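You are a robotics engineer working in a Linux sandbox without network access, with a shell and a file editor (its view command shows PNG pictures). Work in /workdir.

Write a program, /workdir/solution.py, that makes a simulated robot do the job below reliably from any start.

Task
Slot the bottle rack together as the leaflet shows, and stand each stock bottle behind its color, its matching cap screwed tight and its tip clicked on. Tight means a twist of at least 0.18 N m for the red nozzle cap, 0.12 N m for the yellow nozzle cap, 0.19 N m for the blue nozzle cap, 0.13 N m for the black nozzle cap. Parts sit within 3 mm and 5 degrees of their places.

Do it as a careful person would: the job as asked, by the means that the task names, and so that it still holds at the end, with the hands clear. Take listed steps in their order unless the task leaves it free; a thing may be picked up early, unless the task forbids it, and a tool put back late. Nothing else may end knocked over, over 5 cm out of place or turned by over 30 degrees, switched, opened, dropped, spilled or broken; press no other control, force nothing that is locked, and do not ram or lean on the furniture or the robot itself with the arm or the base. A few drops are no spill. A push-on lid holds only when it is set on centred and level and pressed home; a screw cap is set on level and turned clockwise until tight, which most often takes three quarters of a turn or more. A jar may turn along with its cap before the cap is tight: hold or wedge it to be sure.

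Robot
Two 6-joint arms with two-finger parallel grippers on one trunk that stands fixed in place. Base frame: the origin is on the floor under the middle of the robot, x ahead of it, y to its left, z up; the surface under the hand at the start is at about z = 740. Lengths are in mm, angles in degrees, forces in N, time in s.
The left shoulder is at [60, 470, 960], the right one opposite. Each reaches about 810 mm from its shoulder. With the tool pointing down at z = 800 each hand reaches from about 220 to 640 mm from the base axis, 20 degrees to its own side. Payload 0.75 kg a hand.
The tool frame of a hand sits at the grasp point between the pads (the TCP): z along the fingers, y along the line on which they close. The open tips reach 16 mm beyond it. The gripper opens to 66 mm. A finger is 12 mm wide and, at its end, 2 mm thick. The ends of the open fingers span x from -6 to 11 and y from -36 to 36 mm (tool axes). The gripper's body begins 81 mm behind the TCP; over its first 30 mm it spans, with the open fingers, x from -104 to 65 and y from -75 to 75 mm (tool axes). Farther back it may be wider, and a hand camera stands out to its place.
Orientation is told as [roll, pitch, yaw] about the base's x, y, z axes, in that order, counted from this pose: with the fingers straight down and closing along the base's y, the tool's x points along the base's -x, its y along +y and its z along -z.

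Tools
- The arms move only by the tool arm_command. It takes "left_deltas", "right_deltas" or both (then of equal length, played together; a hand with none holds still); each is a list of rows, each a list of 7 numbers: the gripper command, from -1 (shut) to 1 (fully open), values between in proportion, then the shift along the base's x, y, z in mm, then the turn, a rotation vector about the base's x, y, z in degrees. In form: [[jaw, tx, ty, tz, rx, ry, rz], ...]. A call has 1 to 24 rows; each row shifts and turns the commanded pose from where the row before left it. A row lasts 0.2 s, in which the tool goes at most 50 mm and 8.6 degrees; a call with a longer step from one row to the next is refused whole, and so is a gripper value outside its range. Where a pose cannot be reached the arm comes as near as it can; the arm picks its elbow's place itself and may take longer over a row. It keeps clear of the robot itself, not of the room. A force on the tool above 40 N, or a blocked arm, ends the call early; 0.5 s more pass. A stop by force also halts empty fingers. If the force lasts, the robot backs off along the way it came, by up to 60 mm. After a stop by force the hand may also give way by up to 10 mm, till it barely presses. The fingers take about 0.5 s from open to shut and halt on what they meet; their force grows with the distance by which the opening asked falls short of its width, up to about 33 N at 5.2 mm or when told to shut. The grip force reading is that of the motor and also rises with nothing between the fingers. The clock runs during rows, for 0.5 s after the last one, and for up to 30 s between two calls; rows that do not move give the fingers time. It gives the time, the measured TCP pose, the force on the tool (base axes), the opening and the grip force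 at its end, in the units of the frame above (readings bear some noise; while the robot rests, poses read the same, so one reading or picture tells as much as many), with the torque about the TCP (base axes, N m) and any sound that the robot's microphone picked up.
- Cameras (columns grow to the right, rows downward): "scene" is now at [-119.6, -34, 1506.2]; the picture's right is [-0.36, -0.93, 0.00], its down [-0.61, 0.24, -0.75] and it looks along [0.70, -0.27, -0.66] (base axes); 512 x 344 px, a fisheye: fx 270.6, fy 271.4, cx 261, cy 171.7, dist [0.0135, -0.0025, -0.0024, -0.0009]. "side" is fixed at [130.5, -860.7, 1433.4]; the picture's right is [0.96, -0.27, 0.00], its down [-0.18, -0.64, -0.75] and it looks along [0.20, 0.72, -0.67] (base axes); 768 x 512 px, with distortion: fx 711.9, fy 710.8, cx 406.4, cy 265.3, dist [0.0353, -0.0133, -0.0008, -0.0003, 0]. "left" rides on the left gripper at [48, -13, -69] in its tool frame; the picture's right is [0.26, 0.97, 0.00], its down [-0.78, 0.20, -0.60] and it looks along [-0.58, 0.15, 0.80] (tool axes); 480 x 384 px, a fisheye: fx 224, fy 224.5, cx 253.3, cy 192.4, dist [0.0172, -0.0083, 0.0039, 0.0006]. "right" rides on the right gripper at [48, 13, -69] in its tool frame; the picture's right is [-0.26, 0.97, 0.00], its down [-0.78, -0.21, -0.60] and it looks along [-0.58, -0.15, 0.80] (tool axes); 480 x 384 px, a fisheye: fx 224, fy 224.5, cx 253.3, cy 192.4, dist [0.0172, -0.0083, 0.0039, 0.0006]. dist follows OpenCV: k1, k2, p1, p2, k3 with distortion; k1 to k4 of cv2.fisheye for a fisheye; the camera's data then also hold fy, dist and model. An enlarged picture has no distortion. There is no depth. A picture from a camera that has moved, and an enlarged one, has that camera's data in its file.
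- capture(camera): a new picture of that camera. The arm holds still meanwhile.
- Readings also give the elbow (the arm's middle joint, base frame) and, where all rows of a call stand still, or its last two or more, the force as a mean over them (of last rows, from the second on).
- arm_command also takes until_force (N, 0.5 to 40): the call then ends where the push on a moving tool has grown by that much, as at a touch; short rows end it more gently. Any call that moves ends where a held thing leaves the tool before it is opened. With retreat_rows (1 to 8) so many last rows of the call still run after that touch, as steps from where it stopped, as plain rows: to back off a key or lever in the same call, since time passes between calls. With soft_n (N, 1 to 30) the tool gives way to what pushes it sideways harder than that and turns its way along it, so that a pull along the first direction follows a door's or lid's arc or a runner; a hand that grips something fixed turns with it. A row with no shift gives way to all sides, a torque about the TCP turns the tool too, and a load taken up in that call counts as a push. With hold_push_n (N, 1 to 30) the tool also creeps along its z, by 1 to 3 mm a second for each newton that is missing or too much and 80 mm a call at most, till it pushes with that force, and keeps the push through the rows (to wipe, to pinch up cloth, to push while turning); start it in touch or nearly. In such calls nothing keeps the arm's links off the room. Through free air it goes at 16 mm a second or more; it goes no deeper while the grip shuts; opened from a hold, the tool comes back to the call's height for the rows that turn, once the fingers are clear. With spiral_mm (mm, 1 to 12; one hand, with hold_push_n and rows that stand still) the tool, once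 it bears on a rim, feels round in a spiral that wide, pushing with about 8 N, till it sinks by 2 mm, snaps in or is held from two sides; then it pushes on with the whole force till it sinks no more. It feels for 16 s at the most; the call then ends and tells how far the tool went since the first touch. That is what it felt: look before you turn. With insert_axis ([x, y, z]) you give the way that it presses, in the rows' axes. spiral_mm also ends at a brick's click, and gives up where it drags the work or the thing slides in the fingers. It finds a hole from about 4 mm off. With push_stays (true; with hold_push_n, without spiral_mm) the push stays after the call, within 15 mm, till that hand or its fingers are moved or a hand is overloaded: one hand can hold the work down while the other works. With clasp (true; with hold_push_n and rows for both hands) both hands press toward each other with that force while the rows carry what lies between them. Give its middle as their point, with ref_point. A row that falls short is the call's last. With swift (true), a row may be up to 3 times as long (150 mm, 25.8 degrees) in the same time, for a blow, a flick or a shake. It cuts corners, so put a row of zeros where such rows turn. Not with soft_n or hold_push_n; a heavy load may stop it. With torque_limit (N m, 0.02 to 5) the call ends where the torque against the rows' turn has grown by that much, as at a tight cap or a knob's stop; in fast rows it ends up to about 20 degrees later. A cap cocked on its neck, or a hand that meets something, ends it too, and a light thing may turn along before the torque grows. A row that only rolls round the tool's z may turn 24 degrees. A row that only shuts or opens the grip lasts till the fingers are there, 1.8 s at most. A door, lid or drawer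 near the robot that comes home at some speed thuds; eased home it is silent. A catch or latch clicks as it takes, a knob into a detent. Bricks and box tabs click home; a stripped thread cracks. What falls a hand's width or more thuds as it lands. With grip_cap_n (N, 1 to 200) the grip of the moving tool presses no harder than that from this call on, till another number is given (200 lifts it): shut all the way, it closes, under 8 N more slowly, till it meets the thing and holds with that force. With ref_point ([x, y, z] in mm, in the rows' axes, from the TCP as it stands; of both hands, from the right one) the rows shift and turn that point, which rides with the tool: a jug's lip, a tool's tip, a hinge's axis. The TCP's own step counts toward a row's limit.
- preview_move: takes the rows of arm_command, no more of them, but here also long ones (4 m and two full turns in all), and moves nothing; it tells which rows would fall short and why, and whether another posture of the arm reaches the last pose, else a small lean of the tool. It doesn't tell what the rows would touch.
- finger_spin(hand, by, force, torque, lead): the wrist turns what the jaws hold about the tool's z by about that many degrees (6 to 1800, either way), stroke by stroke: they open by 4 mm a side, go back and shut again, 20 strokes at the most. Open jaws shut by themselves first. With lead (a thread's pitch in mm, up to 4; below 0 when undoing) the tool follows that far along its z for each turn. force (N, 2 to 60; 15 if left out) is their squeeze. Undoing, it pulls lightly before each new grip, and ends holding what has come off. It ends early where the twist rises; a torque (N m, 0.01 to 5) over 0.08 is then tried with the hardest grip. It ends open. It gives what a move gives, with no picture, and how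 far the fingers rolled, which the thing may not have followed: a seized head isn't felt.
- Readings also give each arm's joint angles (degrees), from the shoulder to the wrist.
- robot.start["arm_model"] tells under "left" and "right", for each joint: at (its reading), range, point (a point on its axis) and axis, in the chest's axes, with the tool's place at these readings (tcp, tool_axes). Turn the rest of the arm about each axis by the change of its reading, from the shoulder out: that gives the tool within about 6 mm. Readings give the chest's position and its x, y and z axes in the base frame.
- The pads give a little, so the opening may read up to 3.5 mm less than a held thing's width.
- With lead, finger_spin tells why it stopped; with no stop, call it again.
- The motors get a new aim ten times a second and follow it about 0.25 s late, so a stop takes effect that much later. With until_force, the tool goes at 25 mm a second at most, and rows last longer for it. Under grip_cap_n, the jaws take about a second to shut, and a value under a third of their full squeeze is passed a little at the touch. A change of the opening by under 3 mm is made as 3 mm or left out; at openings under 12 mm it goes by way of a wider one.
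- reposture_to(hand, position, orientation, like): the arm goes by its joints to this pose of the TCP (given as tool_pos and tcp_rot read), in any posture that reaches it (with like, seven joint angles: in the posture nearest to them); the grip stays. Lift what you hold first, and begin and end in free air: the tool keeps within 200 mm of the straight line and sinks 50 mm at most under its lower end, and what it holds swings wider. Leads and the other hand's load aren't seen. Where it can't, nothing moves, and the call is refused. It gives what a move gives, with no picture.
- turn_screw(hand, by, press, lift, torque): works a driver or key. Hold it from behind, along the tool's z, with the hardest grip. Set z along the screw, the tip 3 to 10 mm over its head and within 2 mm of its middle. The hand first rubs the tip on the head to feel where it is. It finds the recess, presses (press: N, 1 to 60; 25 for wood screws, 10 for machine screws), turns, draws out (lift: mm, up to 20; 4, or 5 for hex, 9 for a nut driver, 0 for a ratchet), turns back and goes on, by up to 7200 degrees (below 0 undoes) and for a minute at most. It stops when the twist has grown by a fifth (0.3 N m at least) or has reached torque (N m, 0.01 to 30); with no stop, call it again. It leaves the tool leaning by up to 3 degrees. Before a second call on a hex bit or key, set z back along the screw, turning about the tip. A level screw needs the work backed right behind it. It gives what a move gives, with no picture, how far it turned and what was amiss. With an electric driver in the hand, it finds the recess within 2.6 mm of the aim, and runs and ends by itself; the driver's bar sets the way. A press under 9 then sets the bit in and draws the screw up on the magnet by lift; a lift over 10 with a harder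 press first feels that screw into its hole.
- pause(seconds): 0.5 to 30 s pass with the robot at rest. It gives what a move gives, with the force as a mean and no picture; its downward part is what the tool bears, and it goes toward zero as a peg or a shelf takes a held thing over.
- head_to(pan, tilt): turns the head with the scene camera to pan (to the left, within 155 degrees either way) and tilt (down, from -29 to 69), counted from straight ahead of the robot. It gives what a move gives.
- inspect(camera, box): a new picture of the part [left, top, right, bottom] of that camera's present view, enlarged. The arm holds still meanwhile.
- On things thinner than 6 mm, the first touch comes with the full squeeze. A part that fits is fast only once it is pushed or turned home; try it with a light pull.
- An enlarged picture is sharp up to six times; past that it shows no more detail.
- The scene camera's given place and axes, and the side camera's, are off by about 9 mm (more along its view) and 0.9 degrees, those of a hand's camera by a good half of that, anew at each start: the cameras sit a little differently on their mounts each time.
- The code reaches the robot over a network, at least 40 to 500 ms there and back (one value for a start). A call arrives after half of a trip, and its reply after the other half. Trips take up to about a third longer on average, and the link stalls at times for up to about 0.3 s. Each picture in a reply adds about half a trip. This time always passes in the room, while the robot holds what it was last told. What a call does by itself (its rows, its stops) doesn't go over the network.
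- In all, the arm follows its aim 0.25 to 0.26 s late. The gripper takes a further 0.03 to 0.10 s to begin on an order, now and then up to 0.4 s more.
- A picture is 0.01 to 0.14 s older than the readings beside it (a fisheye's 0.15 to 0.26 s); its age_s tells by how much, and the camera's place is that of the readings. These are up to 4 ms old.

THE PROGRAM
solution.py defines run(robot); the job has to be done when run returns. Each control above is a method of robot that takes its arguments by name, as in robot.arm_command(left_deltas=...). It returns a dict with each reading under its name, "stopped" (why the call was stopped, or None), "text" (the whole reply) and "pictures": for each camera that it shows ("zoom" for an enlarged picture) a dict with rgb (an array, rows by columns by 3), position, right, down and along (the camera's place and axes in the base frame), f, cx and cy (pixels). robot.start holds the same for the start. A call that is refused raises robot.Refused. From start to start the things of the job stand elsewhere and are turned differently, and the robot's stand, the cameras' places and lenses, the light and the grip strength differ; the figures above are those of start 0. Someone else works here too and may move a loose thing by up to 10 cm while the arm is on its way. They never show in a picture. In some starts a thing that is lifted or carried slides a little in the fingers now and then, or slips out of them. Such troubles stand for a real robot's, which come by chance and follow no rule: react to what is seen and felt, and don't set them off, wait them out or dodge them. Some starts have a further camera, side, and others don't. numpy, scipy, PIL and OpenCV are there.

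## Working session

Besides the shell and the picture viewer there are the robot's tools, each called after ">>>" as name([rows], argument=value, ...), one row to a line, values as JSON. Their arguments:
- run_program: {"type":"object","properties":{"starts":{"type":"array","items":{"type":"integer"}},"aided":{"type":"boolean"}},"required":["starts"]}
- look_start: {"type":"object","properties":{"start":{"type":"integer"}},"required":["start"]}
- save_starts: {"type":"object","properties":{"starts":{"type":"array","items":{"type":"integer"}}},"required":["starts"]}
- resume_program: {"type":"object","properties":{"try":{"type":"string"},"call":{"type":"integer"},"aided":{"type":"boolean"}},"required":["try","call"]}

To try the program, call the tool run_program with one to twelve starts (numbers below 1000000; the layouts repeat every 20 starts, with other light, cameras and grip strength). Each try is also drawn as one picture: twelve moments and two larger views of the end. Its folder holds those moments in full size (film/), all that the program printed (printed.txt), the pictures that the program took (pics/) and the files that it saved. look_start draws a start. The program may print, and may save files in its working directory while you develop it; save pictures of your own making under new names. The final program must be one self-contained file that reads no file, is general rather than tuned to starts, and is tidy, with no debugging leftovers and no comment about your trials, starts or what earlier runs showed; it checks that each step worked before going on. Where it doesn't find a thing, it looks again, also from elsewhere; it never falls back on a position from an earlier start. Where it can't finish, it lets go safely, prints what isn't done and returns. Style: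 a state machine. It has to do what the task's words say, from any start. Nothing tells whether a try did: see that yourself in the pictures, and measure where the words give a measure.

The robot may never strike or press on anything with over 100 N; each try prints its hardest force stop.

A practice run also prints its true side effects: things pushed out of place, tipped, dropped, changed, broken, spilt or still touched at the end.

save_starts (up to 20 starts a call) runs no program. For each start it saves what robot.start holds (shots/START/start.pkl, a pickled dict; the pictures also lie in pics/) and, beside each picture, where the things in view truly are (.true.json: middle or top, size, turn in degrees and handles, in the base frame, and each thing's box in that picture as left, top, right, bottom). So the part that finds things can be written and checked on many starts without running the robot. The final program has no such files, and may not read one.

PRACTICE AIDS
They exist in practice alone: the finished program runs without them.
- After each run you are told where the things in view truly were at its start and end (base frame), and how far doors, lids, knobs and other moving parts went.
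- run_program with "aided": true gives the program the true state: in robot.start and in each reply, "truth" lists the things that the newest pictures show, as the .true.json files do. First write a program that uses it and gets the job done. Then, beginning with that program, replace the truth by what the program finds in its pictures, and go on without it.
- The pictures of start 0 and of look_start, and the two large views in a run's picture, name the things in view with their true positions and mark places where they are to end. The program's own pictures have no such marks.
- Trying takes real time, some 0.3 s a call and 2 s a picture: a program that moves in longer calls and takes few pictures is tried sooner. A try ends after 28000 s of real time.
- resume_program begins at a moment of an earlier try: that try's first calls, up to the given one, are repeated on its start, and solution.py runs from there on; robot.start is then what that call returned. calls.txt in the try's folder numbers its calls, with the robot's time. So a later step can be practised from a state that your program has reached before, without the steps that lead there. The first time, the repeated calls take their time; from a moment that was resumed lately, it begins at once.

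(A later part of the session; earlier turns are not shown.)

```bash
cd /workdir && cat src/d_arm.py src/f_scene.py
```

```text
# ---------------------------------------------------------------- arms

FULL_OPENING = 66.0
ROW_MM, ROW_DEG, ROLL_DEG, ROWS = 49.0, 8.5, 20.0, 24
GIVE = vec(0.0, 0.19, 0.23, 0.0, 0.9, 0.0)
# What the readings may be off by: six joint offsets, shift and tilt of the shoulder, the camera's seat.
ARM_DOUBT = vec(0.8, 0.7, 0.6, 2.5, 1.5, 2.5, 3, 3, 4, 0.5, 0.5, 4, 4, 4.5, 0.4, 0.4, 0.4)


def jaw_for(opening):
    return float(np.clip(2 * opening / FULL_OPENING - 1, -1, 1))


class Trouble(Exception):
    """A step did not work out; the state machine decides what to do next."""


class Lost(Trouble):
    """A thing is not where it was thought to be."""

    def __init__(self, thing, how="is not where it was"):
        super().__init__(f"the {thing.name} {how}")
        self.thing = thing


class Awkward(Trouble):
    """The thing in the hand has to be put down and taken anew."""


class Link:
    """The robot's controls, with the newest readings and the sounds heard."""

    def __init__(self, robot):
        self.robot, self.reading, self.sounds = robot, robot.start, []

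    def call(self, control, **arguments):
        try:
            reply = getattr(self.robot, control)(**arguments)
        except self.robot.Refused as refusal:
            raise Trouble(f"{control} was refused: {refusal}")
        if "left_tool_pos" in reply:
            self.reading = reply
        self.sounds.append(str(reply.get("heard") or ""))
        heard(self, control, reply)  # dev
        return reply

    def heard(self, *words):
        return any(word in sound for sound in self.sounds for word in words)


class Arm:
    """One arm. Poses are true ones: the readings corrected by `error`, which the cameras calibrate."""

    def __init__(self, link, name):
        start = link.robot.start
        self.link, self.name = link, name
        self.chain = Chain(start["arm_model"][name], vec(*start["chest position"]))
        self.mount = inv(read_pose(start, name)) @ View(start["pictures"][name]).T
        self.cast = colour_cast(start["pictures"][name])
        self.error, self.doubt = np.zeros(len(ARM_DOUBT)), ARM_DOUBT
        self.jaw, self.width = 1.0, 0.0
        self.held = self.source = self.grip = self.first_grip = None
        self.drift, self.way = np.zeros(6), np.zeros(6)
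        self.aim, self.goal = self.lead(self.q), self.q

    @property
    def q(self):
        joints = read_joints(self.link.reading, self.name)
        exact = self.chain.solve(read_pose(self.link.reading, self.name), joints)
        return exact if exact is not None and np.abs(exact - joints).max() < 2 else joints

    def read(self, what):
        return self.link.reading[f"{self.name}_{what}"]

    def footing(self, error):
        return nudged(np.eye(4), np.r_[error[6:11], 0], self.chain.shoulder)

    def tool(self, q=None, error=None):
        error = self.error if error is None else error
        return self.footing(error) @ self.chain.forward((self.q if q is None else q) + error[:6])

    def eye(self, error=None):
        """The camera in the tool's frame."""
        return nudged(self.mount, (self.error if error is None else error)[11:], self.mount[:3, 3])

    def camera(self, view, error=None):
        return self.tool(error=error) @ self.eye(error)

    def solve(self, T, near=None):
        q = self.chain.solve(inv(self.footing(self.error)) @ T, near)
        return None if q is None else q - self.error[:6]

    def lead(self, q, way=0.0):
        """The aim that brings the soft joints, moving that way, to the angles q against their sag and friction."""
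        elbow, wrist, _ = self.chain.frames(q)
        reach, fore = (np.linalg.norm((wrist - joint)[:2]) / 1000 for joint in (self.chain.shoulder, elbow))
        return q + self.drift + vec(0, -2.45 * reach, -2.27 * fore, 0, 0, 0) + way * vec(0.2, 1.56 * reach, 0.41, 0.08, 0.1, 0.27)

    def strain(self, q, slack=0.0):
        """A cost that grows toward the joints' limits, a stretched elbow and a straight wrist."""
        if q is None:
            return math.inf
        bend = q[2] - self.chain.crook
        if min(bend - 16, 160 - q[2], 66 - q[1], 135 - abs(q[3]), abs(q[4]) - 14, q[4] + 100, 120 - q[4], 165 - abs(q[5])) < -slack:
            return math.inf
        return (0.5 * (max(0, 42 - bend) + max(0, q[2] - 140) + max(0, 35 - abs(q[4])) + max(0, q[4] - 108))
                + 0.08 * abs(q[3]) + 0.02 * abs(q[5]))

    def rows(self, aims):
        rows = []
        for first, last in zip([self.aim] + aims, aims):
            only_rolls = np.abs(last - first)[:5].max() < 1e-6
            n = int(np.abs(last - first).max() / (ROLL_DEG if only_rolls else ROW_DEG)) + 1
            while True:
                poses = [self.chain.forward(first + (last - first) * k / n) for k in range(n + 1)]
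                steps = np.array([deviation(b, a) for a, b in zip(poses, poses[1:])])
                if only_rolls or (np.linalg.norm(steps.reshape(-1, 2, 3), axis=2) < (ROW_MM, ROW_DEG)).all():
                    break
                n += 1
            rows += [[float(self.jaw), *step] for step in steps.tolist()]
        return rows

    def send(self, aims, **options):
        """Plays the joint aims."""
        rows = self.rows(aims)
        calls = math.ceil(len(rows) / ROWS)
        for k in range(calls):
            part = rows[k * len(rows) // calls:(k + 1) * len(rows) // calls]
            stopped = self.link.call("arm_command", **{self.name + "_deltas": part}, **options)["stopped"]
            if stopped:
                self.aim, self.goal, self.way = self.q, self.q, np.zeros(6)
                raise Trouble(f"the {self.name} arm was stopped: {stopped}")
        self.aim = aims[-1]

    def follow(self, path, touching=False, **options):
        """Goes through the joint angles of the path, leading each joint by its sag and friction."""
        aims, aim, last, way = [], self.aim, self.goal if touching else self.q, self.way
        for q in path:
            moves = np.abs(q - last) > 0.03
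            way = np.where(moves, np.sign(q - last), way)
            aim = np.where(moves, self.lead(q, way), aim)
            last = np.where(moves, q, last)
            aims.append(aim)
        before = self.q
        old = self.aim  # dev
        self.send(aims, **options)
        moved(self, before, old, aims, path, way, touching)  # dev
        self.way, self.goal = way, last
        if not touching:
            driven = np.abs(last - before) > 0.03
            self.drift = self.drift + 0.25 * driven * np.clip(last - self.q, -1, 1)

    def line(self, start, end, near, pace=40.0):
        """Joint angles along a straight line, in steps of at most `pace`; None where the arm can't."""
        swing = rotvec(end[:3, :3] @ start[:3, :3].T)
        ahead = [unit(T[:3, 1] * (1, 1, 0) + 1e-9) for T in (start, end)]
        short = wrap(heading(ahead[1]) - heading(ahead[0])) if np.linalg.norm(swing) > 30 else 0.0
        for about_z in (short, short - math.copysign(360, short)):
            tilt = rotvec(rot_z(-about_z) @ end[:3, :3] @ start[:3, :3].T)
            shift = end[:3, 3] - start[:3, 3]
            n = int(max(np.linalg.norm(shift) / pace, (abs(about_z) + np.linalg.norm(tilt)) / 8.0)) + 1
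            path, q = [], near
            for share in np.arange(1, n + 1) / n:
                T = pose(start[:3, 3] + shift * share, rot_z(about_z * share) @ turn(tilt * share) @ start[:3, :3])
                before, q = q, self.solve(T, q)
                if q is None or np.abs(q - before).max() > 40 or abs(q[5]) > 173:
                    break
                path.append(q)
            else:
                return path
        return None

    def route(self, poses, pace=40.0, near=None):
        near = self.q if near is None else near
        path, start = [], self.tool(near)
        for end in poses:
            leg = self.line(start, end, near, pace)
            if leg is None:
                return None
            path, start, near = path + leg, end, leg[-1]
        return path

    def move(self, *poses, pace=40.0, touching=False, **options):
        """Straight lines through the poses; in touch with something, from the last goal on."""
        path = self.route(poses, pace, self.goal if touching else None)
        if path is None:
            raise Trouble(f"the {self.name} arm can't get to {poses[-1][:3, 3].round()}")
        self.follow(path + path[-1:], touching, **options)

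    def bearing(self, q, force):
        """The aim with which the tool, held up at q, bears straight down with that force."""
        torque = np.degrees(self.chain.jacobian(q)[2]) * -force / 1000
        way = np.where(np.abs(GIVE * torque) > 0.1, np.sign(torque), self.way)
        return self.lead(q, way) + GIVE * torque

    def relax(self):
        """Stops pressing on whatever the tool touches."""
        self.send([self.lead(self.q)] * 2)
        self.goal, self.way = self.q, np.zeros(6)

    def settle(self, T, within=0.5, point=(0, 0, 0), tries=6):
        """Corrects until `point` of the tool is that near its place, seen from above. Returns the miss."""
        lags = 0
        for attempt in range(tries + 1):
            now = self.tool()
            miss = apply(T, point) - apply(now, point)
            lags = lags + 1 if miss[2] < -3 else 0
            if lags == 4:
                raise Trouble(f"the {self.name} hand is held up by something")
            twist = rotvec(T[:3, :3] @ now[:3, :3].T)
            if attempt == tries or (np.hypot(*miss[:2]) < within and abs(miss[2]) < 1 + 2 * within
                                    and np.abs(twist).max() < 0.3 + within):
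                return miss
            J = self.chain.jacobian(self.q)
            J[:3] += np.radians(np.cross(J[3:].T, now[:3, :3] @ vec(*point))).T
            weight = vec(1, 1, 0.3, 0.6, 0.6, 1.0)
            stiff = vec(1.5, 2.0, 1.5, 0.3, 0.3, 0.3) * (np.linalg.norm(miss) < 2.5)
            A = np.vstack([J * weight[:, None], np.diag(stiff)])
            step = np.linalg.lstsq(A, np.r_[np.r_[miss, twist] * weight, np.zeros(6)], rcond=None)[0]
            self.follow([self.q + step])

    def set_opening(self, opening, **options):
        self.jaw = jaw_for(opening)
        self.send([self.aim], **options)

    def repost(self, T, like=None):
        """Goes to T by the joints, which also tells exactly where the arm aims."""
        self.drift = np.zeros(6)
        aim = self.lead(self.solve(T, like))
        target = self.chain.forward(aim)
        self.link.call("reposture_to", hand=self.name, position=target[:3, 3].tolist(),
                       orientation=pose_angles(target).tolist(), like=np.insert(aim, 2, 0.0).tolist())
        self.aim, self.goal, self.way = aim, self.q, np.zeros(6)

    @property
    def grips(self):
        """Whether the shut fingers are as far apart as what they should hold is wide."""
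        return -4 < self.read("opening") - self.width < 2

    @property
    def load(self):
        """The pose of the thing in the hand."""
        return self.tool() @ self.grip

    def picture(self):
        return View(self.link.call("capture", camera=self.name)["pictures"][self.name], self.cast)

    def fingers(self):
        return Body(fingers_shape(round(max(self.read("opening"), 0.5)), 1.0), self.tool(), rides=True)


class Head:
    """The scene camera."""

    def __init__(self, link):
        self.link, self.cast = link, colour_cast(link.robot.start["pictures"]["scene"])
        self.error, self.doubt = np.zeros(6), vec(6, 6, 10, 0.7, 0.7, 0.7)

    def camera(self, view, error=None):
        return view.T @ nudged(np.eye(4), self.error if error is None else error, np.zeros(3))

    def panorama(self, low, high, tilt=52.0, focal=850.0, tile=(170, 114)):
        """Enlarged pictures of the table between two corners, joined into one view."""
        self.link.call("head_to", pan=5.0, tilt=tilt)
        whole = View(self.link.call("capture", camera="scene")["pictures"]["scene"])
        corners = np.array([(x, y, z) for x in np.linspace(low[0], high[0], 5) for y in np.linspace(low[1], high[1], 5)
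                            for z in (TABLE_TOP, TABLE_TOP + 120)])
        local = apply(inv(whole.T), corners)
        uv = np.clip(whole.project(local), 0, (whole.width, whole.height))
        flat = local[:, :2] / local[:, 2:] * focal
        origin, size = flat.min(0), np.ptp(flat, axis=0).astype(int)
        rays = np.dstack([*np.meshgrid(*[(origin[k] + np.arange(size[k])) / focal for k in (0, 1)]), np.ones(size[::-1])])
        rgb, depth = np.zeros((*size[::-1], 3), np.uint8), np.zeros(size[::-1], np.float32)
        counts = np.ceil(np.ptp(uv, axis=0) / (0.9 * np.array(tile))).astype(int)
        for cell in np.ndindex(*counts):
            middle = uv.min(0) + np.ptp(uv, axis=0) * (np.array(cell) + 0.5) / counts
            corner = np.clip(middle - np.array(tile) / 2, 0, vec(whole.width, whole.height) - tile).astype(int)
            part = self.link.call("inspect", camera="scene", box=[*corner.tolist(), *(corner + tile).tolist()])
            part = View(part["pictures"]["zoom"])
            at = part.project(rays @ (whole.T[:3, :3].T @ part.T[:3, :3])).astype(np.float32)
            inside = np.minimum(at, (part.width - 1, part.height - 1) - at).min(-1)
            tones, usual = cv2.remap(part.rgb, at[..., 0], at[..., 1], cv2.INTER_CUBIC), whole.sample(whole.tones, whole.project(rays[::4, ::4]))
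            fair = (inside[::4, ::4] > 0) & (np.maximum(usual.max(-1), tones[::4, ::4].max(-1)) < 240) & (usual.min(-1) > 40)
            gain = np.median(usual[fair].sum(-1) / (tones[::4, ::4][fair].sum(-1) + 1)) if fair.sum() > 100 else 1.0
            rgb[inside > depth] = np.minimum(tones[inside > depth] * gain, 255)
            depth = np.maximum(depth, inside)
        right, down, along = whole.T[:3, :3].T
        return View({"rgb": rgb, "position": whole.T[:3, 3], "right": right, "down": down, "along": along,
                     "f": focal, "cx": -origin[0], "cy": -origin[1]}, self.cast)


HEAD_SPAN = (170, -560), (780, 760)
PLATFORM_FRONT, PLATFORM_TOP, SHOULDERS, SHOULDER_RADIUS = 172.0, 848.0, vec(60, 470), 70.0
GRIP_SPREAD, SLID_SPREAD = vec(1.0, 0.3, 1.0, 0.5, 1.5, 0.5), vec(4, 0.4, 5, 1, 10, 1)
SEAT_SPREAD = {"divider": vec(0.5, 0.5, 3, 1.2, 1.2, 0.5), "rail": vec(0.5, 0.5, 3, 1, 1, 0.3), "bottle": vec(1.5, 1.5, 0.7, 0.7, 0.7, 0.1),
               "cap": vec(0.7, 0.7, 3, 3, 3, 0.1), "tip": vec(0.5, 0.5, 3, 3, 3, 0.1)}
FAST_SPREAD = vec(0.4, 0.4, 0.6, 0.7, 0.7, 0.1)
# Below what agreement a thing may have slid in the fingers; the rail is seen too edgewise to tell.
SLIDE_SUSPECTED = {"rail": 0.0, "tip": 1.1}
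Fit = collections.namedtuple("Fit", "camera bodies free slid")


def convincing(body):
    return body.seen >= 12 and body.agreement > 0.5


def refuted(body):
    return body.seen >= 25 and body.agreement < 0.3


def sagged(grip, shape):
    """The grip after the thing has slid down a little and swung its weight toward the fingers' line."""
    return nudged(grip, vec(0, 0, 5, 0, -np.clip(apply(grip, shape.middle)[0] - PAD[0], -7, 7), 0), PAD)


class Scene:
    """The parts of the job and the table that they stand on."""

    def __init__(self):
        self.base, self.rail = Thing("base", None, BASE), Thing("rail", None, RAIL)
        self.dividers = [Thing("divider", None, DIVIDER) for _ in STATIONS]
        self.bottles, self.caps, self.tips = ({colour: Thing(kind, colour, shapes[colour]) for colour in COLORS}
                                              for kind, shapes in (("bottle", BOTTLE), ("cap", CAP), ("tip", TIP)))
        self.things = [self.base, *self.dividers, self.rail, *self.bottles.values(), *self.caps.values(), *self.tips.values()]
        self.table = None

    @property
    def known(self):
        return [thing for thing in self.things if thing.known]

    def bodies(self, apart=()):
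        """A body for each thing that can move by itself or is listed, with what it carries."""
        units = [thing for thing in self.known if thing.host is None or thing.kind == "bottle" or thing in apart]
        return {thing: Body(thing.parts(units), thing.T) for thing in units}

    def clearance(self, balls, without=()):
        """The least gap from the balls to the table, and that to everything else."""
        centres, radii = balls[:, :3], balls[:, 3]
        platform = box_gap((centres[:, ::2] - (PLATFORM_FRONT, PLATFORM_TOP))[None])
        shoulder = np.hypot(centres[:, 0] - SHOULDERS[0], np.abs(centres[:, 1]) - SHOULDERS[1]) - SHOULDER_RADIUS
        gap = (np.minimum.reduce([self.table.before_leaflet(centres), platform, shoulder]) - radii).min()
        for thing in self.known:
            if thing not in without:
                near = np.linalg.norm(centres - thing.middle, axis=1) - radii < thing.shape.radius + min(gap, 40)
                if near.any():
                    gap = min(gap, (thing.shape.gap(apply(inv(thing.T), centres[near])) - radii[near]).min())
        return (centres[:, 2] - radii - self.table.floor(centres)).min(), gap

    def spot(self, view, camera, things, centres, reach, least, others=(), rests=slice(None)):
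        """Looks in one view for things of one shape around the centres; those found come to rest there."""
        first = things[0]
        spots = spots_around(np.mean(centres, 0), np.ptp(centres, axis=0)[:2] / 2 + reach, first)
        if np.isscalar(reach):
            spots = spots[np.linalg.norm(spots[:, None] - np.array(centres)[:, :2], axis=2).min(1) < reach]
        spots = np.c_[spots, np.full(len(spots), TABLE_TOP if first.kind == "base" else MAT_TOP)]
        if self.table is not None and first.kind != "base":
            spots[:, 2] = self.table.floor(spots)
            spots = spots[self.table.before_leaflet(spots) > 0]
        for decoy in first.decoys:
            spots = spots[np.linalg.norm(spots[:, :2] - decoy[:2], axis=1) > 20]
        found = find(view, camera, first, spots, [*self.bodies().values(), *others], first.rests()[rests], len(things))
        note("spot", first.name, [(round(v, 2), T[:3, 3].round().tolist(), round(T[2, 2])) for v, T in found])  # dev
        for thing, (verdict, T) in zip(things, found):
            if verdict > least - 0.15 * bool(thing.riders):
                turned = thing.riders and thing.resting[:3, 0] @ T[:3, 0] < 0
                thing.rest(T @ pose(R=rot_z(180)) if turned else T)
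        return all(thing.known for thing in things)

    def look(self, arm, *targets, shift=2.5):
        """Measures the targets, what carries them and the thing in the hand, all as the hand sees them.
        Returns the fitted body of each."""
        view = arm.picture()
        expected, tool = arm.camera(view), arm.tool()
        chain = list(dict.fromkeys(thing for target in targets for thing in target.lineage))
        for thing in self.known:
            thing.calm()
        doubt = self.joint_doubt(chain, shift)

        def attempt(starts, wander=False, slide=False, sag=False):
            units = self.bodies(chain)
            free, joint = [units.pop(thing) for thing in chain], doubt
            for body, T in zip(free, starts):
                body.T, body.spread = T, np.ones(6)
            groups = [(range(len(chain)), covariance(footing_spread(8, 4)))] if wander else []
            if arm.held:
                grip = sagged(arm.first_grip, arm.held.shape) if sag else arm.first_grip
                free.append(Body(arm.held.parts(), tool @ grip, np.ones(6), rides=True))
                lever = tool[:3, :3] @ (grip[:3, 3] - PAD)
                joint = block_diag(doubt, covariance(SLID_SPREAD if slide else GRIP_SPREAD * (1 + sag), tool[:3, :3], lever))
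                groups += [([len(chain)], joint[-6:, -6:])] if slide else []
            bodies = free + [body for thing, body in units.items() if in_sight(view, expected, thing.T, thing.shape, 450)] + [arm.fingers()]
            for group, spread in groups:
                pivot = bodies[group[0]].T[:3, 3]
                step, _ = search(view, expected, patches(view, expected, bodies, group), pivot, spread)
                for k in group:
                    bodies[k].T = nudged(bodies[k].T, step, pivot)
            camera, _ = refine([view], expected, bodies, joint, (10, 6, 4, 2.5))
            return Fit(camera, bodies, free, slide or sag)

        starts = [[thing.T for thing in chain]] + [[T] for thing in chain if len(chain) == 1 for T in thing.lookalikes()]
        best = max(map(attempt, starts), key=lambda fit: matched(fit.free))
        fits = [best]  # dev
        if any(body.agreement < 0.7 for body in best.free[:len(chain)]):
            wider = [attempt(start, wander=True) for start in starts]
            fits += wider  # dev
            best = max([best] + wider, key=lambda fit: matched(fit.free) + 8 * (fit is best))
        if arm.held and best.free[-1].agreement < SLIDE_SUSPECTED.get(arm.held.kind, 0.9):
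            start = [expected @ inv(best.camera) @ body.T for body in best.free[:len(chain)]]
            slid = max(attempt(start, slide=True), attempt(start, sag=True), key=lambda fit: matched(fit.free[-1:]))
            fits += [slid]  # dev
            gain, agreement = matched(slid.free[-1:]) - matched(best.free[-1:]), slid.free[-1].agreement
            if agreement > best.free[-1].agreement + 0.06 and gain > (0 if agreement > 0.8 else 5):
                best = slid
        seen(self, arm, view, best, expected, chain, fits)  # dev
        found = dict(zip(chain + [arm.held], best.free))
        for thing in chain:
            if any(convincing(found[other]) for other in chain if thing in other.lineage):
                thing.put(expected @ inv(best.camera) @ found[thing].T)
        if arm.held and convincing(found[arm.held]):
            arm.grip = arm.eye() @ inv(best.camera) @ found[arm.held].T
            arm.first_grip = arm.grip if best.slid else arm.first_grip
        compare(self, arm, chain)  # dev
        return found

    @staticmethod
    def joint_doubt(chain, shift):
        """The covariance of the camera and of things that move along with what carries them."""
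        spreads = [covariance(footing_spread(shift, shift / 2) if thing.host is None else
                              FAST_SPREAD if thing.fast and thing.kind != "bottle" else SEAT_SPREAD[thing.kind]) for thing in chain]
        links = np.eye(6 * len(chain))
        for (i, thing), (j, host) in itertools.product(enumerate(chain), repeat=2):
            if host in thing.lineage[:-1]:
                links[6 * i:6 * i + 6, 6 * j:6 * j + 6] = np.eye(6)
                links[6 * i:6 * i + 3, 6 * j + 3:6 * j + 6] = np.radians(np.cross(np.eye(3), thing.T[:3, 3] - host.T[:3, 3])).T
        return block_diag(2 * CAMERA_SLACK, links @ block_diag(*spreads) @ links.T) if chain else 2 * CAMERA_SLACK

    def confirm(self, arm, target, shift=2.5):
        """Measures the target, or at least what carries it; raises Lost where the picture tells otherwise."""
        found = self.look(arm, target, shift=shift)
        for thing in target.lineage:
            above = [found[other] for other in target.lineage if thing in other.lineage]
            if not any(map(convincing, above)) and (thing.host is None or refuted(found[thing])):
                raise Lost(thing)
```

```bash
cd /workdir && cat src/g_plan.py; cat tmp/lg.sh; cat exp/dev.py
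```

```text
# ---------------------------------------------------------------- planning

PAD = vec(FINGER_MIDDLE, 0, 8)
# How far above its place a thing is first brought.
ENTRY = {"base": 12.0, "divider": 75.0, "rail": 75.0, "bottle": 68.0, "cap": 30.0, "tip": 32.0}
# Where round things are held: height, how far from the fingers' ends, width there, and a cost.
WAISTS = {"bottle": [(74, 11, 46.8, 0), (100, 5.5, 26.0, 5)], "cap": [(7.5, 5, 32.4, 0)], "tip": [(12, 6, 12.5, 0)]}
AROUND, APART, CRUISE = 18.0, 12.0, 900.0
# A bottle is lifted by its cap and held from the side; the hand on the cap sweeps drums (radius, from what height).
LIFT, SIDE_GRIP, STAND_OFF = 45.0, 52.0, 75.0
ALOFT = [vec(x, y, 892) for x in (310, 350) for y in (20, 70, 120)]
TURNING_HAND = np.array([(34, 0), (55, 40), (69, 80), (80, 89), (116, 98)], float)
LOOSE_CAP, TIGHT_CAP, TIP_SEAT = BOTTLE_HEIGHT - 7.0, BOTTLE_HEIGHT - 12.0, 18.5
Grip = collections.namedtuple("Grip", "cost T width")
Side = collections.namedtuple("Side", "cost place tool posture")
Plan = collections.namedtuple("Plan", "cost arm grip width spin goal")


def hand_balls(T, opening):
    """The hand's balls at the tool pose T, the more generous the farther from the fingers' ends."""
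    beads = hand_beads(round(opening))
    return np.c_[apply(T, beads[:, :3]), beads[:, 3] + 0.05 * (FINGER_END - beads[:, 2])]


def load_balls(T, shape):
    points = apply(T, shape.points[::max(1, len(shape.points) // 150)])
    return np.c_[points, np.zeros(len(points))]


def pinch(point, R, depth):
    """The pose, in the tool's frame, of a thing whose `point` lies between the pads, `depth` from their ends."""
    return inv(pose(point, R) @ pose((-FINGER_MIDDLE, 0, depth - FINGER_END)))


def grips(thing, stays_lying):
    """The ways to hold a thing; there are more if it is only to be laid elsewhere."""
    if thing.round:
        leans = (0, 15, 25, 32, 40) if thing.stands else (55, 70, 90, 110, 125) if stays_lying else (0, 10, 20, 35, 45, 50, 55, 60, 70, 90)
        endwise = [Grip(10 + 0.12 * abs(lean), pinch(thing.shape.middle, tool_rotation(0, 90) @ rot_z(side) @ rot_y(lean), 5), TIP_HEIGHT)
                   for side in (90, -90) for lean in (0, -20, 20, -35, 35) if thing.kind == "tip" and stays_lying]
        return endwise + [Grip(cost + 0.12 * abs(lean) + 2 * (lean < 0), pinch((0, 0, height), tool_rotation(0, lean), depth), width)
                          for height, depth, width, cost in WAISTS[thing.kind] for lean in sorted({*leans, *(-lean for lean in leans)})]
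    places = {"base": [(x, HALF_SPAN, RACK_TOP - 8, 0.06 * abs(x)) for x in (-85.5, -28.5, 28.5, 85.5)],
              "divider": [(11, 0, DIVIDER_HEIGHT - 5, 0)],
              "rail": [(x, 0, RAIL_HEIGHT - 8, 0) for x in (-26, 26)]}[thing.kind]
    return [Grip(cost + 0.4 * abs(lean), pinch(point, tool_rotation(yaw, lean), 12), 6.0)
            for *point, cost in places for yaw in (0, 180) for lean in (0, -12, 12, -24, 24)]


def spins(thing, T):
    """The turns about its own axis after which a thing at T can be taken with level jaws."""
    if not thing.round:
        return [np.eye(4)]
    if T[2, 2] > 0.99:
        return [pose(R=rot_z(angle)) for angle in range(0, 360, 15)]
    return [pose(R=rot_z(heading(T[2, :2]) + angle)) for angle in (0, 180)]


def askew(thing):
    """Small turns that the closing jaws can make good on a thing that lies."""
    return [nudged(np.eye(4), np.r_[0, 0, 0, way * step], thing.shape.middle) for step in np.diag((25, 12, 15)) for way in (1, -1)]


def laid_out(x, y, yaw, local):
    """For arrays of places and headings, where the local points come to lie on the table."""
    flat = (x + 1j * y)[..., None] + np.exp(1j * np.radians(yaw))[..., None] * (np.array(local) @ (1, 1j))
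    return np.stack([flat.real, flat.imag, np.full(flat.shape, TABLE_TOP)], -1)


class Planner:
    """Chooses grasps, places and paths that the arms can manage without touching anything."""

    def __init__(self, scene, left, right):
        self.scene, self.left, self.right, self.arms = scene, left, right, (left, right)

    def awkwardness(self, arm, T, rise, opening, without=(), slack=0.0):
        """A cost for coming down by `rise` to the tool pose T; `slack` eats into the safety margins."""
        q = arm.solve(T)
        cost = arm.strain(q, slack)
        if cost < math.inf:
            cost = max(cost, arm.strain(arm.solve(shifted(T, UP * rise), q), slack) / 2)
        if cost < math.inf:
            floor, gap = self.scene.clearance(hand_balls(T, opening), without)
            cost = cost + 1.5 * max(0, 6 - gap) if min(floor, gap) > 0.3 - slack / 2 else math.inf
        return cost

    def off_the_floor(self, T, grip, opening):
        """The grip on a thing at T, moved up until the fingers' ends are clear of what it rests on."""
        tool = T @ inv(grip)
        ends = apply(tool, [(x, side * opening / 2, FINGER_END) for x in (-1, 9) for side in (1, -1)])
        return inv(shifted(tool, UP * max(0, self.scene.table.floor(T[:3, 3]) + 2 - ends[:, 2].min()))) @ T

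    def grasp(self, thing, goals, by=()):
        """The cheapest way for an arm to take the thing and bring it to one of the goals, or None.
        `by` are poses that the thing has to pass through."""
        best, stays_lying = None, not thing.stands and goals[0][2, 2] < 0.5
        turns = [(0, np.eye(4))] + [(15, T) for T in askew(thing) if stays_lying]
        ways = [(grip.cost + cost, grip.T, grip.width, T) for grip in grips(thing, stays_lying) for cost, T in turns]
        for (cost, nominal, width, slant), arm in itertools.product(sorted(ways, key=lambda way: way[0]), self.arms):
            if best is not None and cost > best.cost:
                break
            takes = []
            for spin in spins(thing, thing.T) @ slant:
                grip = self.off_the_floor(thing.T @ spin, nominal, width + AROUND)
                tool = thing.T @ spin @ inv(grip)
                shunned = thing.shunned is not None and abs(tool[:3, 1] @ thing.shunned) > 0.8
                takes.append((math.inf if shunned else self.awkwardness(arm, tool, 45, width + AROUND), grip, spin))
            taking, grip, spin = min(takes, key=lambda item: item[0])
            if taking < math.inf and arm.route([T @ inv(grip) for T in by], near=arm.solve(thing.T @ spin @ inv(grip))) is not None:
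                placing, goal = self.placing(arm, thing, grip, width, goals)
                if cost + taking + placing < (best.cost if best else math.inf):
                    best = Plan(cost + taking + placing, arm, grip, width, spin, goal)
        return best

    def placing(self, arm, thing, grip, width, goals, slack=0.0):
        """The cost and pose of the handiest goal for a thing held with that grip."""
        choices = [goal @ spin for goal in goals for spin in spins(thing, goal)]
        return min(((self.awkwardness(arm, T @ inv(grip), ENTRY[thing.kind], width + APART, [thing], slack), T) for T in choices),
                   key=lambda item: item[0], default=(math.inf, None))

    def free_places(self, thing, rest):
        """Poses in which the thing could rest that way on bare table near the middle, with room for a hand around it."""
        table = self.scene.table
        yaws = [0] if thing.round and rest[2, 2] > 0.9 else np.arange(0, 360, 45)
        x, y, yaw = np.meshgrid(np.arange(270.0, 620, 15), np.arange(-420.0, 540, 15), yaws)
        footprint = laid_out(x, y, yaw, load_balls(rest, thing.shape)[::6, :2])
        fits = (table.room(footprint).min(-1) > 6) & (table.before_leaflet(footprint).min(-1) > 70)
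        rack = [other for other in self.scene.known if other.lineage[0] is self.scene.base]
        places = []
        for k in sorted(np.flatnonzero(fits), key=lambda k: math.dist((x.flat[k], y.flat[k]), TABLE_MIDDLE[:2])):
            T = pose((x.flat[k], y.flat[k], TABLE_TOP), rot_z(yaw.flat[k])) @ rest
            if all(np.linalg.norm(deviation(T, U)) > 44 for U in places):
                balls = load_balls(T, thing.shape)[::3]
                beside_rack = min(other.shape.gap(apply(inv(other.T), balls[:, :3])).min() for other in rack) if rack else 100
                if beside_rack > 70 and self.scene.clearance(balls, [thing])[1] > 35:
                    places.append(T)
            if len(places) == 10:
                break
        return places

    def stopovers(self, thing, rest, goal):
        """The free places from which the thing, resting that way, can be taken to the goal: the best, and all."""
        own, shunned, thing.shunned, found = thing.own, thing.shunned, None, []
        for thing.own in self.free_places(thing, rest):
            plan = self.grasp(thing, [goal])
            found += [(plan.cost, thing.own)] if plan else []
        thing.own, thing.shunned = own, shunned
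        return [T for cost, T in found if cost < min(cost for cost, _ in found) + 8], [T for _, T in found]

    def side_grip(self, bottle, place, bearing):
        """The handiest way for the right hand to hold the bottle, lifted to that place, from the side and under
        the left hand; or None. The tool's pose is told from the bottle's foot."""
        arm, options = self.right, []
        lifted = [thing for thing in self.scene.known if bottle in thing.lineage]
        for lean, aside in itertools.product((79, 83, 87), range(-16, 17, 4)):
            tool = pose(place) @ inv(pinch((0, 0, SIDE_GRIP), tool_rotation(bearing + aside, lean), 6))
            waiting = tool @ pose((0, 0, -STAND_OFF))
            balls = np.vstack([hand_balls(tool, 55), hand_balls(waiting, 55)])
            beside, above = np.linalg.norm(balls[:, :2] - place[:2], axis=1), balls[:, 2] - place[2] - TIGHT_CAP
            apart = (box_gap(np.dstack([beside - TURNING_HAND[:, :1], TURNING_HAND[:, 1:] - above])) - balls[:, 3]).min()
            gap = min(apart, *self.scene.clearance(balls, lifted))
            for bend in (1, -1) if gap > -1 else ():
                like = bend * np.eye(6)[4]
                strain = max(arm.strain(arm.solve(U, like)) for U in (tool, waiting))
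                cost = strain + 8 * (bend * arm.q[4] < 0) + 0.3 * abs(aside) + 2 * max(0, 12 - gap)
                if cost < math.inf:
                    options.append(Side(cost, place, shifted(tool, -place), arm.solve(waiting, like)))
        return min(options, key=lambda side: side.cost, default=None)

    def side_grip_aloft(self, bottle):
        """The same in free air over the table's middle, for a cell that the right hand can't get behind."""
        sides = [self.side_grip(bottle, place, heading(place - self.right.chain.shoulder)) for place in ALOFT]
        return min(filter(None, sides), key=lambda side: side.cost, default=None)

    def gap_at(self, arm, q):
        T = arm.tool(q)
        balls = hand_balls(T, max(arm.read("opening"), (arm.jaw + 1) * FULL_OPENING / 2))
        if arm.held:
            balls = np.vstack([balls, load_balls(T @ arm.grip, arm.held.shape)])
        theirs = hand_balls((self.left if arm is self.right else self.right).tool(), FULL_OPENING)
        apart = np.linalg.norm(balls[:, None, :3] - theirs[:, :3], axis=2) - balls[:, 3:] - theirs[:, 3]
        return min(apart.min(), *self.scene.clearance(balls))

    def raised(self, arm, q, height):
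        """Joint angles with the tool lifted to that height, drawn toward the shoulder if need be."""
        T = arm.tool(q)
        if T[2, 3] > height - 5:
            return q
        inward = unit((arm.chain.shoulder - T[:3, 3]) * (1, 1, 0))
        for pull in range(0, 200, 15):
            higher = arm.solve(shifted(T, UP * (height - T[2, 3]) + pull * inward), q)
            if arm.strain(higher) < math.inf:
                return higher
        return q - (0, math.degrees((height - T[2, 3]) / 500), 0, 0, 0, 0)

    def travel(self, arm, T, like=None):
        """Takes the tool to T by the joints, as high over the things as it has to."""
        start, end = arm.q, arm.solve(T, like)
        if end is None:
            raise Trouble(f"the {arm.name} arm can't reach {T[:3, 3].round()}")
        needed = min(22.0, self.gap_at(arm, start) - 1.5, self.gap_at(arm, end) - 1.5)
        low = min(arm.tool()[2, 3], T[2, 3])
        if not arm.held and np.linalg.norm((arm.tool() - T)[:2, 3]) > 120:
            low = max(low, CRUISE)
        ways = []
        for height in low + np.arange(0, 330, 30):
            corners = [start, self.raised(arm, start, height), self.raised(arm, end, height), end]
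            ways.append((min(self.least_gap(arm, a, b) for a, b in zip(corners, corners[1:])), corners))
            if ways[-1][0] > needed:
                break
        gap, corners = max(ways, key=lambda way: way[0])
        if gap < min(needed, 3):
            raise Trouble(f"the {arm.name} arm finds no free way to {T[:3, 3].round()}")
        arm.follow([q for before, q in zip(corners, corners[1:]) if np.abs(q - before).max() > 0.01 for _ in range(2)] or [end])
        if np.abs(arm.q - end).max() > 15:
            note("  astray", arm.q.round(), end.round())  # dev
            arm.repost(T, end)

    def least_gap(self, arm, first, last):
        length = np.abs((last - first) * (10, 10, 8, 4, 4, 2.5)).max()
        return min((self.gap_at(arm, first + (last - first) * way / length) for way in np.arange(20, length, 20)), default=math.inf)

    def vantage(self, arm, point, distance, spin=0.0, lean=0.0, toward=0.0):
        """A free tool pose from which the hand's camera looks down on the point, or None."""
        bearing = heading(point - arm.chain.shoulder)
        for further, reach in itertools.product((0, 40), (0, 15, -15, 30)):
            R = rot_z(bearing) @ rot_y(-reach) @ rot_z(toward) @ rot_y(-lean) @ rot_z(spin - toward) @ DOWN
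            T = pose(point - 30 * R[:, 0] - (distance + further) * R[:, 2], R)
            if arm.strain(arm.solve(T)) < 20 and min(self.scene.clearance(hand_balls(T, FULL_OPENING))) > 25:
                return T
        return None

    def rack_costs(self, x, y, yaw):
        """How badly the rack would stand at these places: the left arm has to reach straight down on all of it
        from the rail's side, the right one has to reach its cells from above and behind, and it needs bare table."""
        def beyond(reach, points, arm):
            return np.maximum(0, np.linalg.norm((points - arm.chain.shoulder)[..., :2], axis=-1) - reach)

        table, left, right = self.scene.table, self.left, self.right
        cells, wrists, waiting = (laid_out(x, y, yaw, [(at, behind) for at in CELLS.values()]) for behind in (0, 197, 197 + STAND_OFF))
        stations = laid_out(x, y, yaw, [(at, 0) for at in STATIONS])
        room = table.room(laid_out(x, y, yaw, list(itertools.product(np.linspace(-132, 132, 7), (-48, 0, 48))))).min(-1)
        ahead = np.minimum(table.before_leaflet(stations).min(-1), table.before_leaflet(wrists).min(-1))
        outward = np.degrees(np.arctan2(y - left.chain.shoulder[1], x - left.chain.shoulder[0]))
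        from_above = 0.3 * beyond(600, cells, right).max(-1) + 1.5 * np.minimum(beyond(700, cells, right), 30).max(-1)
        from_behind = 3.0 * beyond(535, wrists, right) + 1.5 * np.maximum(0, PLATFORM_FRONT + 10 - waiting[..., 0])
        return (from_above + np.minimum(from_behind, 30).sum(-1)
                + 1.0 * beyond(550, stations, left).max(-1) + 6.0 * beyond(550, cells, left).max(-1) + 0.4 * np.abs(wrap(yaw + 90 - outward))
                + 2.0 * np.maximum(0, 14 - room) + 1000 * (room < 1) + 1.0 * np.maximum(0, 95 - ahead))

    def rack_places(self):
        """Poses for the rack's base with their costs, best first."""
        x, y, yaw = np.meshgrid(np.arange(260.0, 640, 10), np.arange(-120.0, 320, 10), np.arange(0.0, 360, 7.5))
        costs = self.rack_costs(x, y, yaw)
        places = []
        for k in np.argsort(costs, axis=None)[:3000]:
            T = pose((x.flat[k], y.flat[k], TABLE_TOP), rot_z(yaw.flat[k]))
            if all(np.linalg.norm(deviation(T, U) * (1, 1, 1, 2, 2, 2)) > 28 for _, U in places):
                places.append((costs.flat[k], T))
            if len(places) == 16:
                break
        return places

    def sweep(self, start, end):
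        """Poses by which the base, lifted a little, gets from start to end clear of the other things; or None."""
        base = self.scene.base
        turning = wrap(heading(end[:3, 0]) - heading(start[:3, 0]))
        middle = (start[:3, 3] + end[:3, 3]) / 2
        riders = [thing for thing in self.scene.known if base in thing.lineage]
        for detour in [(0, 0)] + [(r * math.cos(a), r * math.sin(a)) for r in (30, 60) for a in np.arange(8) * math.pi / 4]:
            poses = [pose(start[:3, 3] * (1 - s) ** 2 + (middle + 2 * vec(*detour, 0)) * 2 * s * (1 - s) + end[:3, 3] * s ** 2 + UP * ENTRY["base"],
                          rot_z(turning * s) @ start[:3, :3]) for s in np.linspace(0, 1, 13)]
            gaps = [self.scene.clearance(load_balls(T, BASE), riders)[1] for T in poses]
            if min(gaps) > min(15, gaps[0] - 2, gaps[-1] - 2):
                return poses
        return None
#!/bin/bash
# lg.sh run from to [width]
awk -F'[][ ]' -v a=$2 -v b=$3 '$2>=a && $2<=b' /workdir/runs/$1/log.txt | grep -v "REPLY [a-z_]* {.stops so far.: .[^:]*}" | cut -c1-${4:-200}


import pickle, time, io, base64, zlib, traceback
np.set_printoptions(precision=2, suppress=True, linewidth=220)
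DEV = dict(calls=0, n=0, clock=0, log=None, resume=None, stop=None, sounds=[])
def note(*a):
    if DEV['log'] is None: DEV['log'] = open('log.txt', 'w')
    print('[%d %.0f]' % (DEV['calls'], DEV['clock']), *a, file=DEV['log'], flush=True)
def heard(link, control, reply):
    DEV['calls'] += 1; DEV['clock'] = reply.get('clock', DEV['clock'])
    DEV['truth'] = reply.get('truth') or DEV.get('truth')
    extra = {k: v for k, v in reply.items() if not k.startswith(('left', 'right', 'chest', 'head', 'clock', 'text', 'pictures', 'truth', 'stops so far')) and v}
    if extra: note('   REPLY', control, extra)
    lines = [l for l in reply.get('text', '').split('\n') if any(w in l.lower() for w in ('click', 'thud', 'crack', 'sound', 'heard', 'short'))]
    if lines: note('   TEXT', lines)
def dev_overlay(view, camera, bodies, k=2):
    im = cv2.resize(view.rgb[:, :, ::-1], None, fx=k, fy=k, interpolation=cv2.INTER_CUBIC)
    for i, b in enumerate(bodies):
        if b.spread is None: continue
        e = visible_edges(view, camera, bodies, i)
        if not len(e['local']): continue
        uv = view.project(apply(inv(camera) @ b.T, e['local']))
        sc, pl = edge_evidence(view, uv, e, 3); ok = ((sc > 0.1) & (abs(pl) < 1.5)).any(1)
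        for (u, v), o in zip((uv + .5) * k - .5, ok): cv2.circle(im, (int(round(u)), int(round(v))), 1, (0, 255, 0) if o else (255, 0, 255), -1)
    return im
def seen(scene, arm, view, best, expected, chain, fits):
    camera, bodies, free, slid = best
    s = ' | '.join('%s %.2f/%d %s' % (t.name, b.agreement, b.seen, deviation(expected @ inv(camera) @ b.T, t.T).round(1)) for t, b in zip(chain, free))
    if arm.held: s += ' | HELD %.2f/%d %s' % (free[-1].agreement, free[-1].seen, deviation(arm.eye() @ inv(camera) @ free[-1].T, arm.first_grip).round(1)) + ' SLID' * slid
    note('  look', s, [round(matched(f[2])) for f in fits])
    cv2.imwrite('o%04d.jpg' % DEV['calls'], dev_overlay(view, camera, bodies), [cv2.IMWRITE_JPEG_QUALITY, 85])
def truths():
    t = DEV.get('truth') or []
    return t.get('things', t) if isinstance(t, dict) else t
def compare(scene, arm, chain):
    """held thing's middle relative to the host: estimate minus truth, in the rack's axes"""
    if not (truths() and arm.held and chain): return
    def true(thing, at):
        c = [vec(*x['centre']) for x in truths() if x.get('centre') and thing.kind in x['name'].split() and (not thing.colour or thing.colour in x['name'])]
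        c = [p for p in c if np.linalg.norm(p - at) < 25]
        return min(c, key=lambda p: np.linalg.norm(p - at)) if c else None
    a, b = apply(arm.load, arm.held.shape.middle), chain[-1].middle
    A, B = true(arm.held, a), true(chain[-1], b)
    if A is not None and B is not None:
        first = apply(arm.tool() @ arm.first_grip, arm.held.shape.middle)
        note('  BIAS', arm.held.kind, (((a - b) - (A - B)) @ scene.base.T[:3, :3]).round(1), (((first - b) - (A - B)) @ scene.base.T[:3, :3]).round(1))
def audit(job, colour):
    t = {x['name']: x for x in truths()}
    b, r = t.get('bottle rack base'), t.get(colour + ' stock bottle')
    if b and r:
        B = job.scene.base.T; yaw = b['yaw'] + 180 * round(wrap(heading(B[:3, 0]) - b['yaw']) / 180)
        note('  TRUE', colour, ((vec(*r['centre']) - b['centre']) @ rot_z(yaw) - (CELLS[colour], 0, 34)).round(1))
def moved(arm, before, old, aims, path, way, touching):
    with open('moves.pkl', 'ab') as f: pickle.dump((DEV['calls'], arm.name, arm.held and arm.held.kind, touching, before, old, np.array(aims), path[-1], arm.q, arm.drift.copy(), way), f)
def plain(job):
    T = job.scene.things; ix = lambda t: None if t is None else T.index(t)
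    things = [dict(own=t.own, resting=t.resting, host=ix(t.host), seat=t.seat, last_seen=t.last_seen, fast=t.fast) for t in T]
    arms = [dict({k: v for k, v in a.__dict__.items() if k not in ('link', 'chain', 'held', 'fitting')}, held=ix(a.held)) for a in job.hands.arms]
    tb = job.scene.table
    return dict(things=things, arms=arms, head=(job.head.error, job.head.cast), table=tb and (np.packbits(tb.bare), tb.bare.shape, tb.far), part=ix(job.part),
                arm=job.arm and job.arm.name, step=job.step and (job.step.title, [ix(p) for p in job.step.parts], ix(job.step.host), job.step.seat),
                tries=dict(job.tries), doubtful=[ix(t) for t in job.doubtful], calls=DEV['calls'], start=DEV['start'])
def restore(job, d):
    T = job.scene.things; th = lambda i: None if i is None else T[i]
    for t, s in zip(T, d['things']):
        t.__dict__.update(s); t.host = th(s['host'])
        if t.host: t.host.riders.append(t)
    for a, s in zip(job.hands.arms, d['arms']): a.__dict__.update(s); a.held = th(s['held']); a.first_grip = s.get('first_grip', s.get('grip'))
    job.head.error, job.head.cast = d['head']
    if d['table']:
        tb = job.scene.table = Table.__new__(Table); bits, shape, tb.far = d['table']
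        tb.bare = np.unpackbits(bits)[:shape[0] * shape[1]].reshape(shape) > 0
        tb.space = tb.CELL * (cv2.distanceTransform(np.pad(tb.bare, 1).astype(np.uint8), cv2.DIST_L2, 5)[1:-1, 1:-1] - 0.5)
    job.part = th(d['part']); job.arm = d['arm'] and getattr(job.hands, d['arm']); job.tries.update(d.get('tries', {'surveyed': 1})); job.doubtful = {T[i] for i in d['doubtful']}
    if d['step']: job.step = Step(d['step'][0], [T[i] for i in d['step'][1]], th(d['step'][2]), pose((0, 0, TIGHT_CAP)) if d['step'][3] is None else d['step'][3])
    DEV['calls'] = d['calls']
class Enough(Exception): pass
def checkpoint(job, state):
    note('STATE', state.name, job.step.title if job.step and state.name != 'CHOOSE' else '', job.trouble if state.name == 'RECOVER' else '')
    if state.name != 'RECOVER': pickle.dump((state.name, plain(job)), open('state_%04d.pkl' % DEV['calls'], 'wb'))
    if DEV['stop'] and DEV['stop'](job, state): raise Enough
def slim(start):
    out = {k: v for k, v in start.items() if k not in ('truth', 'pictures', 'text')}
    out['pictures'] = {k: dict(p, rgb=p['rgb'][::8, ::8].copy()) for k, p in start['pictures'].items() if k != 'side'}
    return out
def develop(robot):
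    state = State.SURVEY
    if DEV['resume']:
        class Proxy:
            def __getattr__(s, k): return getattr(robot, k)
        here = np.r_[robot.start['left_tool_pos'], robot.start['right_tool_pos']]
        name, d = pickle.loads(zlib.decompress(base64.b64decode(DEV['resume'])))
        p = Proxy(); p.start = DEV['start'] = d['start']; job = Job(p); job.link.reading = robot.start; restore(job, d); state = State[name]
    else:
        DEV['start'] = slim(robot.start); job = Job(robot)
    try: experiment(job, state) if 'experiment' in globals() else job.run(state)
    except Enough: pass
    except Exception: note(traceback.format_exc()); print(traceback.format_exc()[-600:])
    note('END')
```

```bash
cd /workdir && tmp/lg.sh 034_start203 625 668 220; echo; tmp/lg.sh 034_start217 1080 1106 220; sed -n '640,656p' runs/034_start203/calls.txt | cut -c1-260; ls runs/034_start203 | grep state_06
```

```text
[627 960] STATE CHECK set the yellow cap on 
[628 960]   look base 0.76/257 [-0.1 -0.3  0.4  0.   0.2 -0. ] | yellow bottle 0.57/42 [ 0.8  1.5  0.8 -0.2  0.4 -0. ] | yellow cap 0.82/90 [ 1.3  1.9  1.2 -0.3  1.  -0. ] [138, 136]
[628 960] check yellow cap [ 0.1 -0.1  0.4] 0.6
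[628 960] STATE CHOOSE  
[628 960] STATE TAKE set the blue cap on 
[628 960] plan blue cap 0 right 0.3 32.4 [ 42.  28. 113.  -2.  40.  -4.] [61. 42. 62. -1. 77. -1.] 0
[630 964]   look blue cap 0.76/82 [-0.3 -0.2 -0.5  0.1  0.2 -0. ] [29]
[632 966]   look blue cap 0.91/114 [-0.3 -0.2 -0.7  0.1  0.5 -0. ] [58]
[634 969]   shut blue cap 31.6 24.7
[636 972] STATE FIT set the blue cap on 
[638 975]   look base 0.71/187 [0.3 0.6 0.5 0.  0.1 0.1] | blue bottle 0.77/70 [ 0.4  0.5  0.7  0.3 -0.2  0.1] | HELD 0.72/134 [-1.  -0.1 -1.2 -0.2  0.4 -0. ] [127, 122]
[638 975]   BIAS cap [ 0.9  0.9 -0.4] [ 1.9  1.4 -1.6]
[639 978]   go 14.0 [ 0.7  0.7 14.   0.2 -0.1 -0. ] [1.3, 2.4, 2.5]
[640 978]   look base 0.69/163 [-0.3 -0.5  0.   0.   0.1 -0. ] | blue bottle 0.67/55 [-0.5 -0.5  0.4  0.2 -0.1 -0. ] | HELD 0.76/131 [-1.1  0.  -1.2 -0.3  0.4 -0. ] [110, 107, 113]
[640 978]   BIAS cap [ 0.6  0.8 -0. ] [ 1.7  1.3 -1.2]
[644 983]   hover [-0.4 -0.1 13.3 -0.   0.  -0. ]
[645 985]   go 0.0 [ 0.2 -0.1  1.8 -0.  -0.4  0. ] [1.4, 2.3, 3.2]
[646 986]   go -2.5 [ 0.1  0.3  0.7  0.1 -0.4 -0.1] [2.3, 4.9, 9.1]
[650 991] STATE CHECK set the blue cap on 
[651 991]   look base 0.60/234 [ 0.1  0.4  0.5  0.1 -0.   0. ] | blue bottle 0.18/49 [1.8 2.1 0.6 0.3 0.2 0. ] | blue cap 0.10/82 [ 2.1  1.7  0.7 -0.5 -2.1  0. ] [11, 6]
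[653 993]   look base 0.73/365 [-0.4 -0.4  0.8 -0.1 -0.2 -0.1] | blue bottle 0.00/37 [ 0.  -1.   0.8  0.1 -0.1 -0.1] | blue cap 0.00/49 [-0.3 -1.2  0.   0.3 -0.5 -0.1] [85, 89]
[655 997]   look base 0.76/346 [0.3 0.6 0.3 0.1 0.  0.1] | blue bottle 0.00/42 [ 0.6 -0.6  0.3  0.4  0.1  0.1] | blue cap 0.00/47 [ 0.8 -1.3  0.3  0.5  0.2  0.1] [89, 86]
[657 1003]   look base 0.76/341 [ 0.2  0.7  0.9 -0.1 -0.3 -0.1] | blue bottle 0.05/42 [-2.3  0.8  0.9 -0.1 -1.1 -0.1] | blue cap 0.00/50 [-4.3  1.   0.8 -0.2 -1.6 -0.1] [88, 84]
[657 1003] STATE RECOVER set the blue cap on the blue cap is not where it was
[662 1009]   look base 0.81/365 [-0.4 -1.8  1.  -0.3 -0.   0.1] | blue bottle 0.00/38 [-0.4 -2.1  1.1 -0.1 -0.   0.1] | blue cap 0.00/47 [-0.4 -1.8  1.1 -0.1  0.1  0.1] [114, 115]
[664 1013]   look base 0.80/352 [ 0.2  0.9  0.4 -0.   0.   0.2] | blue bottle 0.00/42 [0.3 0.1 0.4 0.2 0.1 0.2] | blue cap 0.00/46 [ 0.4 -0.3  0.4  0.1  0.1  0.2] [104, 107]
[666 1019]   look base 0.78/340 [-0.5 -0.1  0.5 -0.1 -0.2 -0.4] | blue bottle 0.00/42 [-2.4  0.5  0.3 -0.3 -0.8 -0.4] | blue cap 0.00/45 [-3.9  1.1 -0.  -0.5 -1.1 -0.4] [95, 99]
[666 1019] STATE CHOOSE  
[666 1019] STATE FIND set the blue cap on 
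[668 1023] spot blue cap [(0.42, [396.0, -146.0, 756.0], 0)]

[1080 1779]   look base 0.73/213 [ 0.2 -0.3  0.7 -0.1 -0.2 -0. ] | blue bottle 0.66/42 [ 0.2 -0.3  0.9 -0.2 -0.5 -0. ] | blue cap 0.83/58 [-0.8  0.3  1.  -0.3 -0.7 -0. ] | blue tip 0.78/32 [-1.2  0.4  1.2 -0.5 -0.6 -0. ]
[1080 1779] inspect blue [ 2.1  2.2 -0. ]
[1080 1779]   TRUE blue [1.9 1.6 0. ]
[1080 1779] STATE CENTRE click the black tip on 
[1082 1784]   look base 0.72/170 [-0.7  0.7  0.6  0.1 -0.2  0. ] | blue bottle 0.63/38 [-0.9  0.   1.1 -0.4 -0.5  0. ] | blue cap 0.86/118 [-1.7  0.6  1.4 -1.2 -0.6  0. ] [116, 114]
[1090 1794]   shut blue cap 31.5 33.6
[1097 1804] STATE INSPECT click the black tip on 
[1099 1805]   look base 0.68/206 [ 0.4 -0.1  0.4  0.  -0.2 -0. ] | blue bottle 0.15/46 [ 1.3  2.9  0.5 -1.3 -0.8 -0. ] | blue cap 0.06/82 [-0.3  5.3  0.8 -1.5 -1.1 -0. ] [18, 10]
[1099 1805] STATE RECOVER click the black tip on the blue bottle is not where it was
[1104 1815]   look base 0.67/380 [-0.2  0.8  0.3 -0.3 -0.5  0.1] | blue bottle 0.07/135 [-1.7 -0.2  0.3  0.3 -1.2  0.1] [57, 56]
[1106 1820]   look base 0.73/297 [ 1.  -1.6  0.5  0.  -0.4 -0.1] | blue bottle 0.00/117 [ 0.8 -1.4  0.3  0.  -0.3 -0.1] [52, 43]
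640 978.4 s capture
641 981.0 s arm_command
642 981.8 s arm_command
643 982.6 s arm_command
644 983.4 s arm_command
645 985.2 s arm_command
646 986.2 s arm_command
647 987.2 s arm_command
648 988.2 s arm_command
649 989.6 s arm_command
650 990.8 s arm_command
651 990.9 s capture
652 993.3 s arm_command
653 993.4 s capture
654 997.2 s arm_command
655 997.2 s capture
656 1002.8 s arm_command
state_0601.pkl
state_0627.pkl
state_0628.pkl
state_0636.pkl
state_0650.pkl
state_0666.pkl
state_0670.pkl
state_0679.pkl
state_0681.pkl
state_0684.pkl
state_0694.pkl
state_0698.pkl
```

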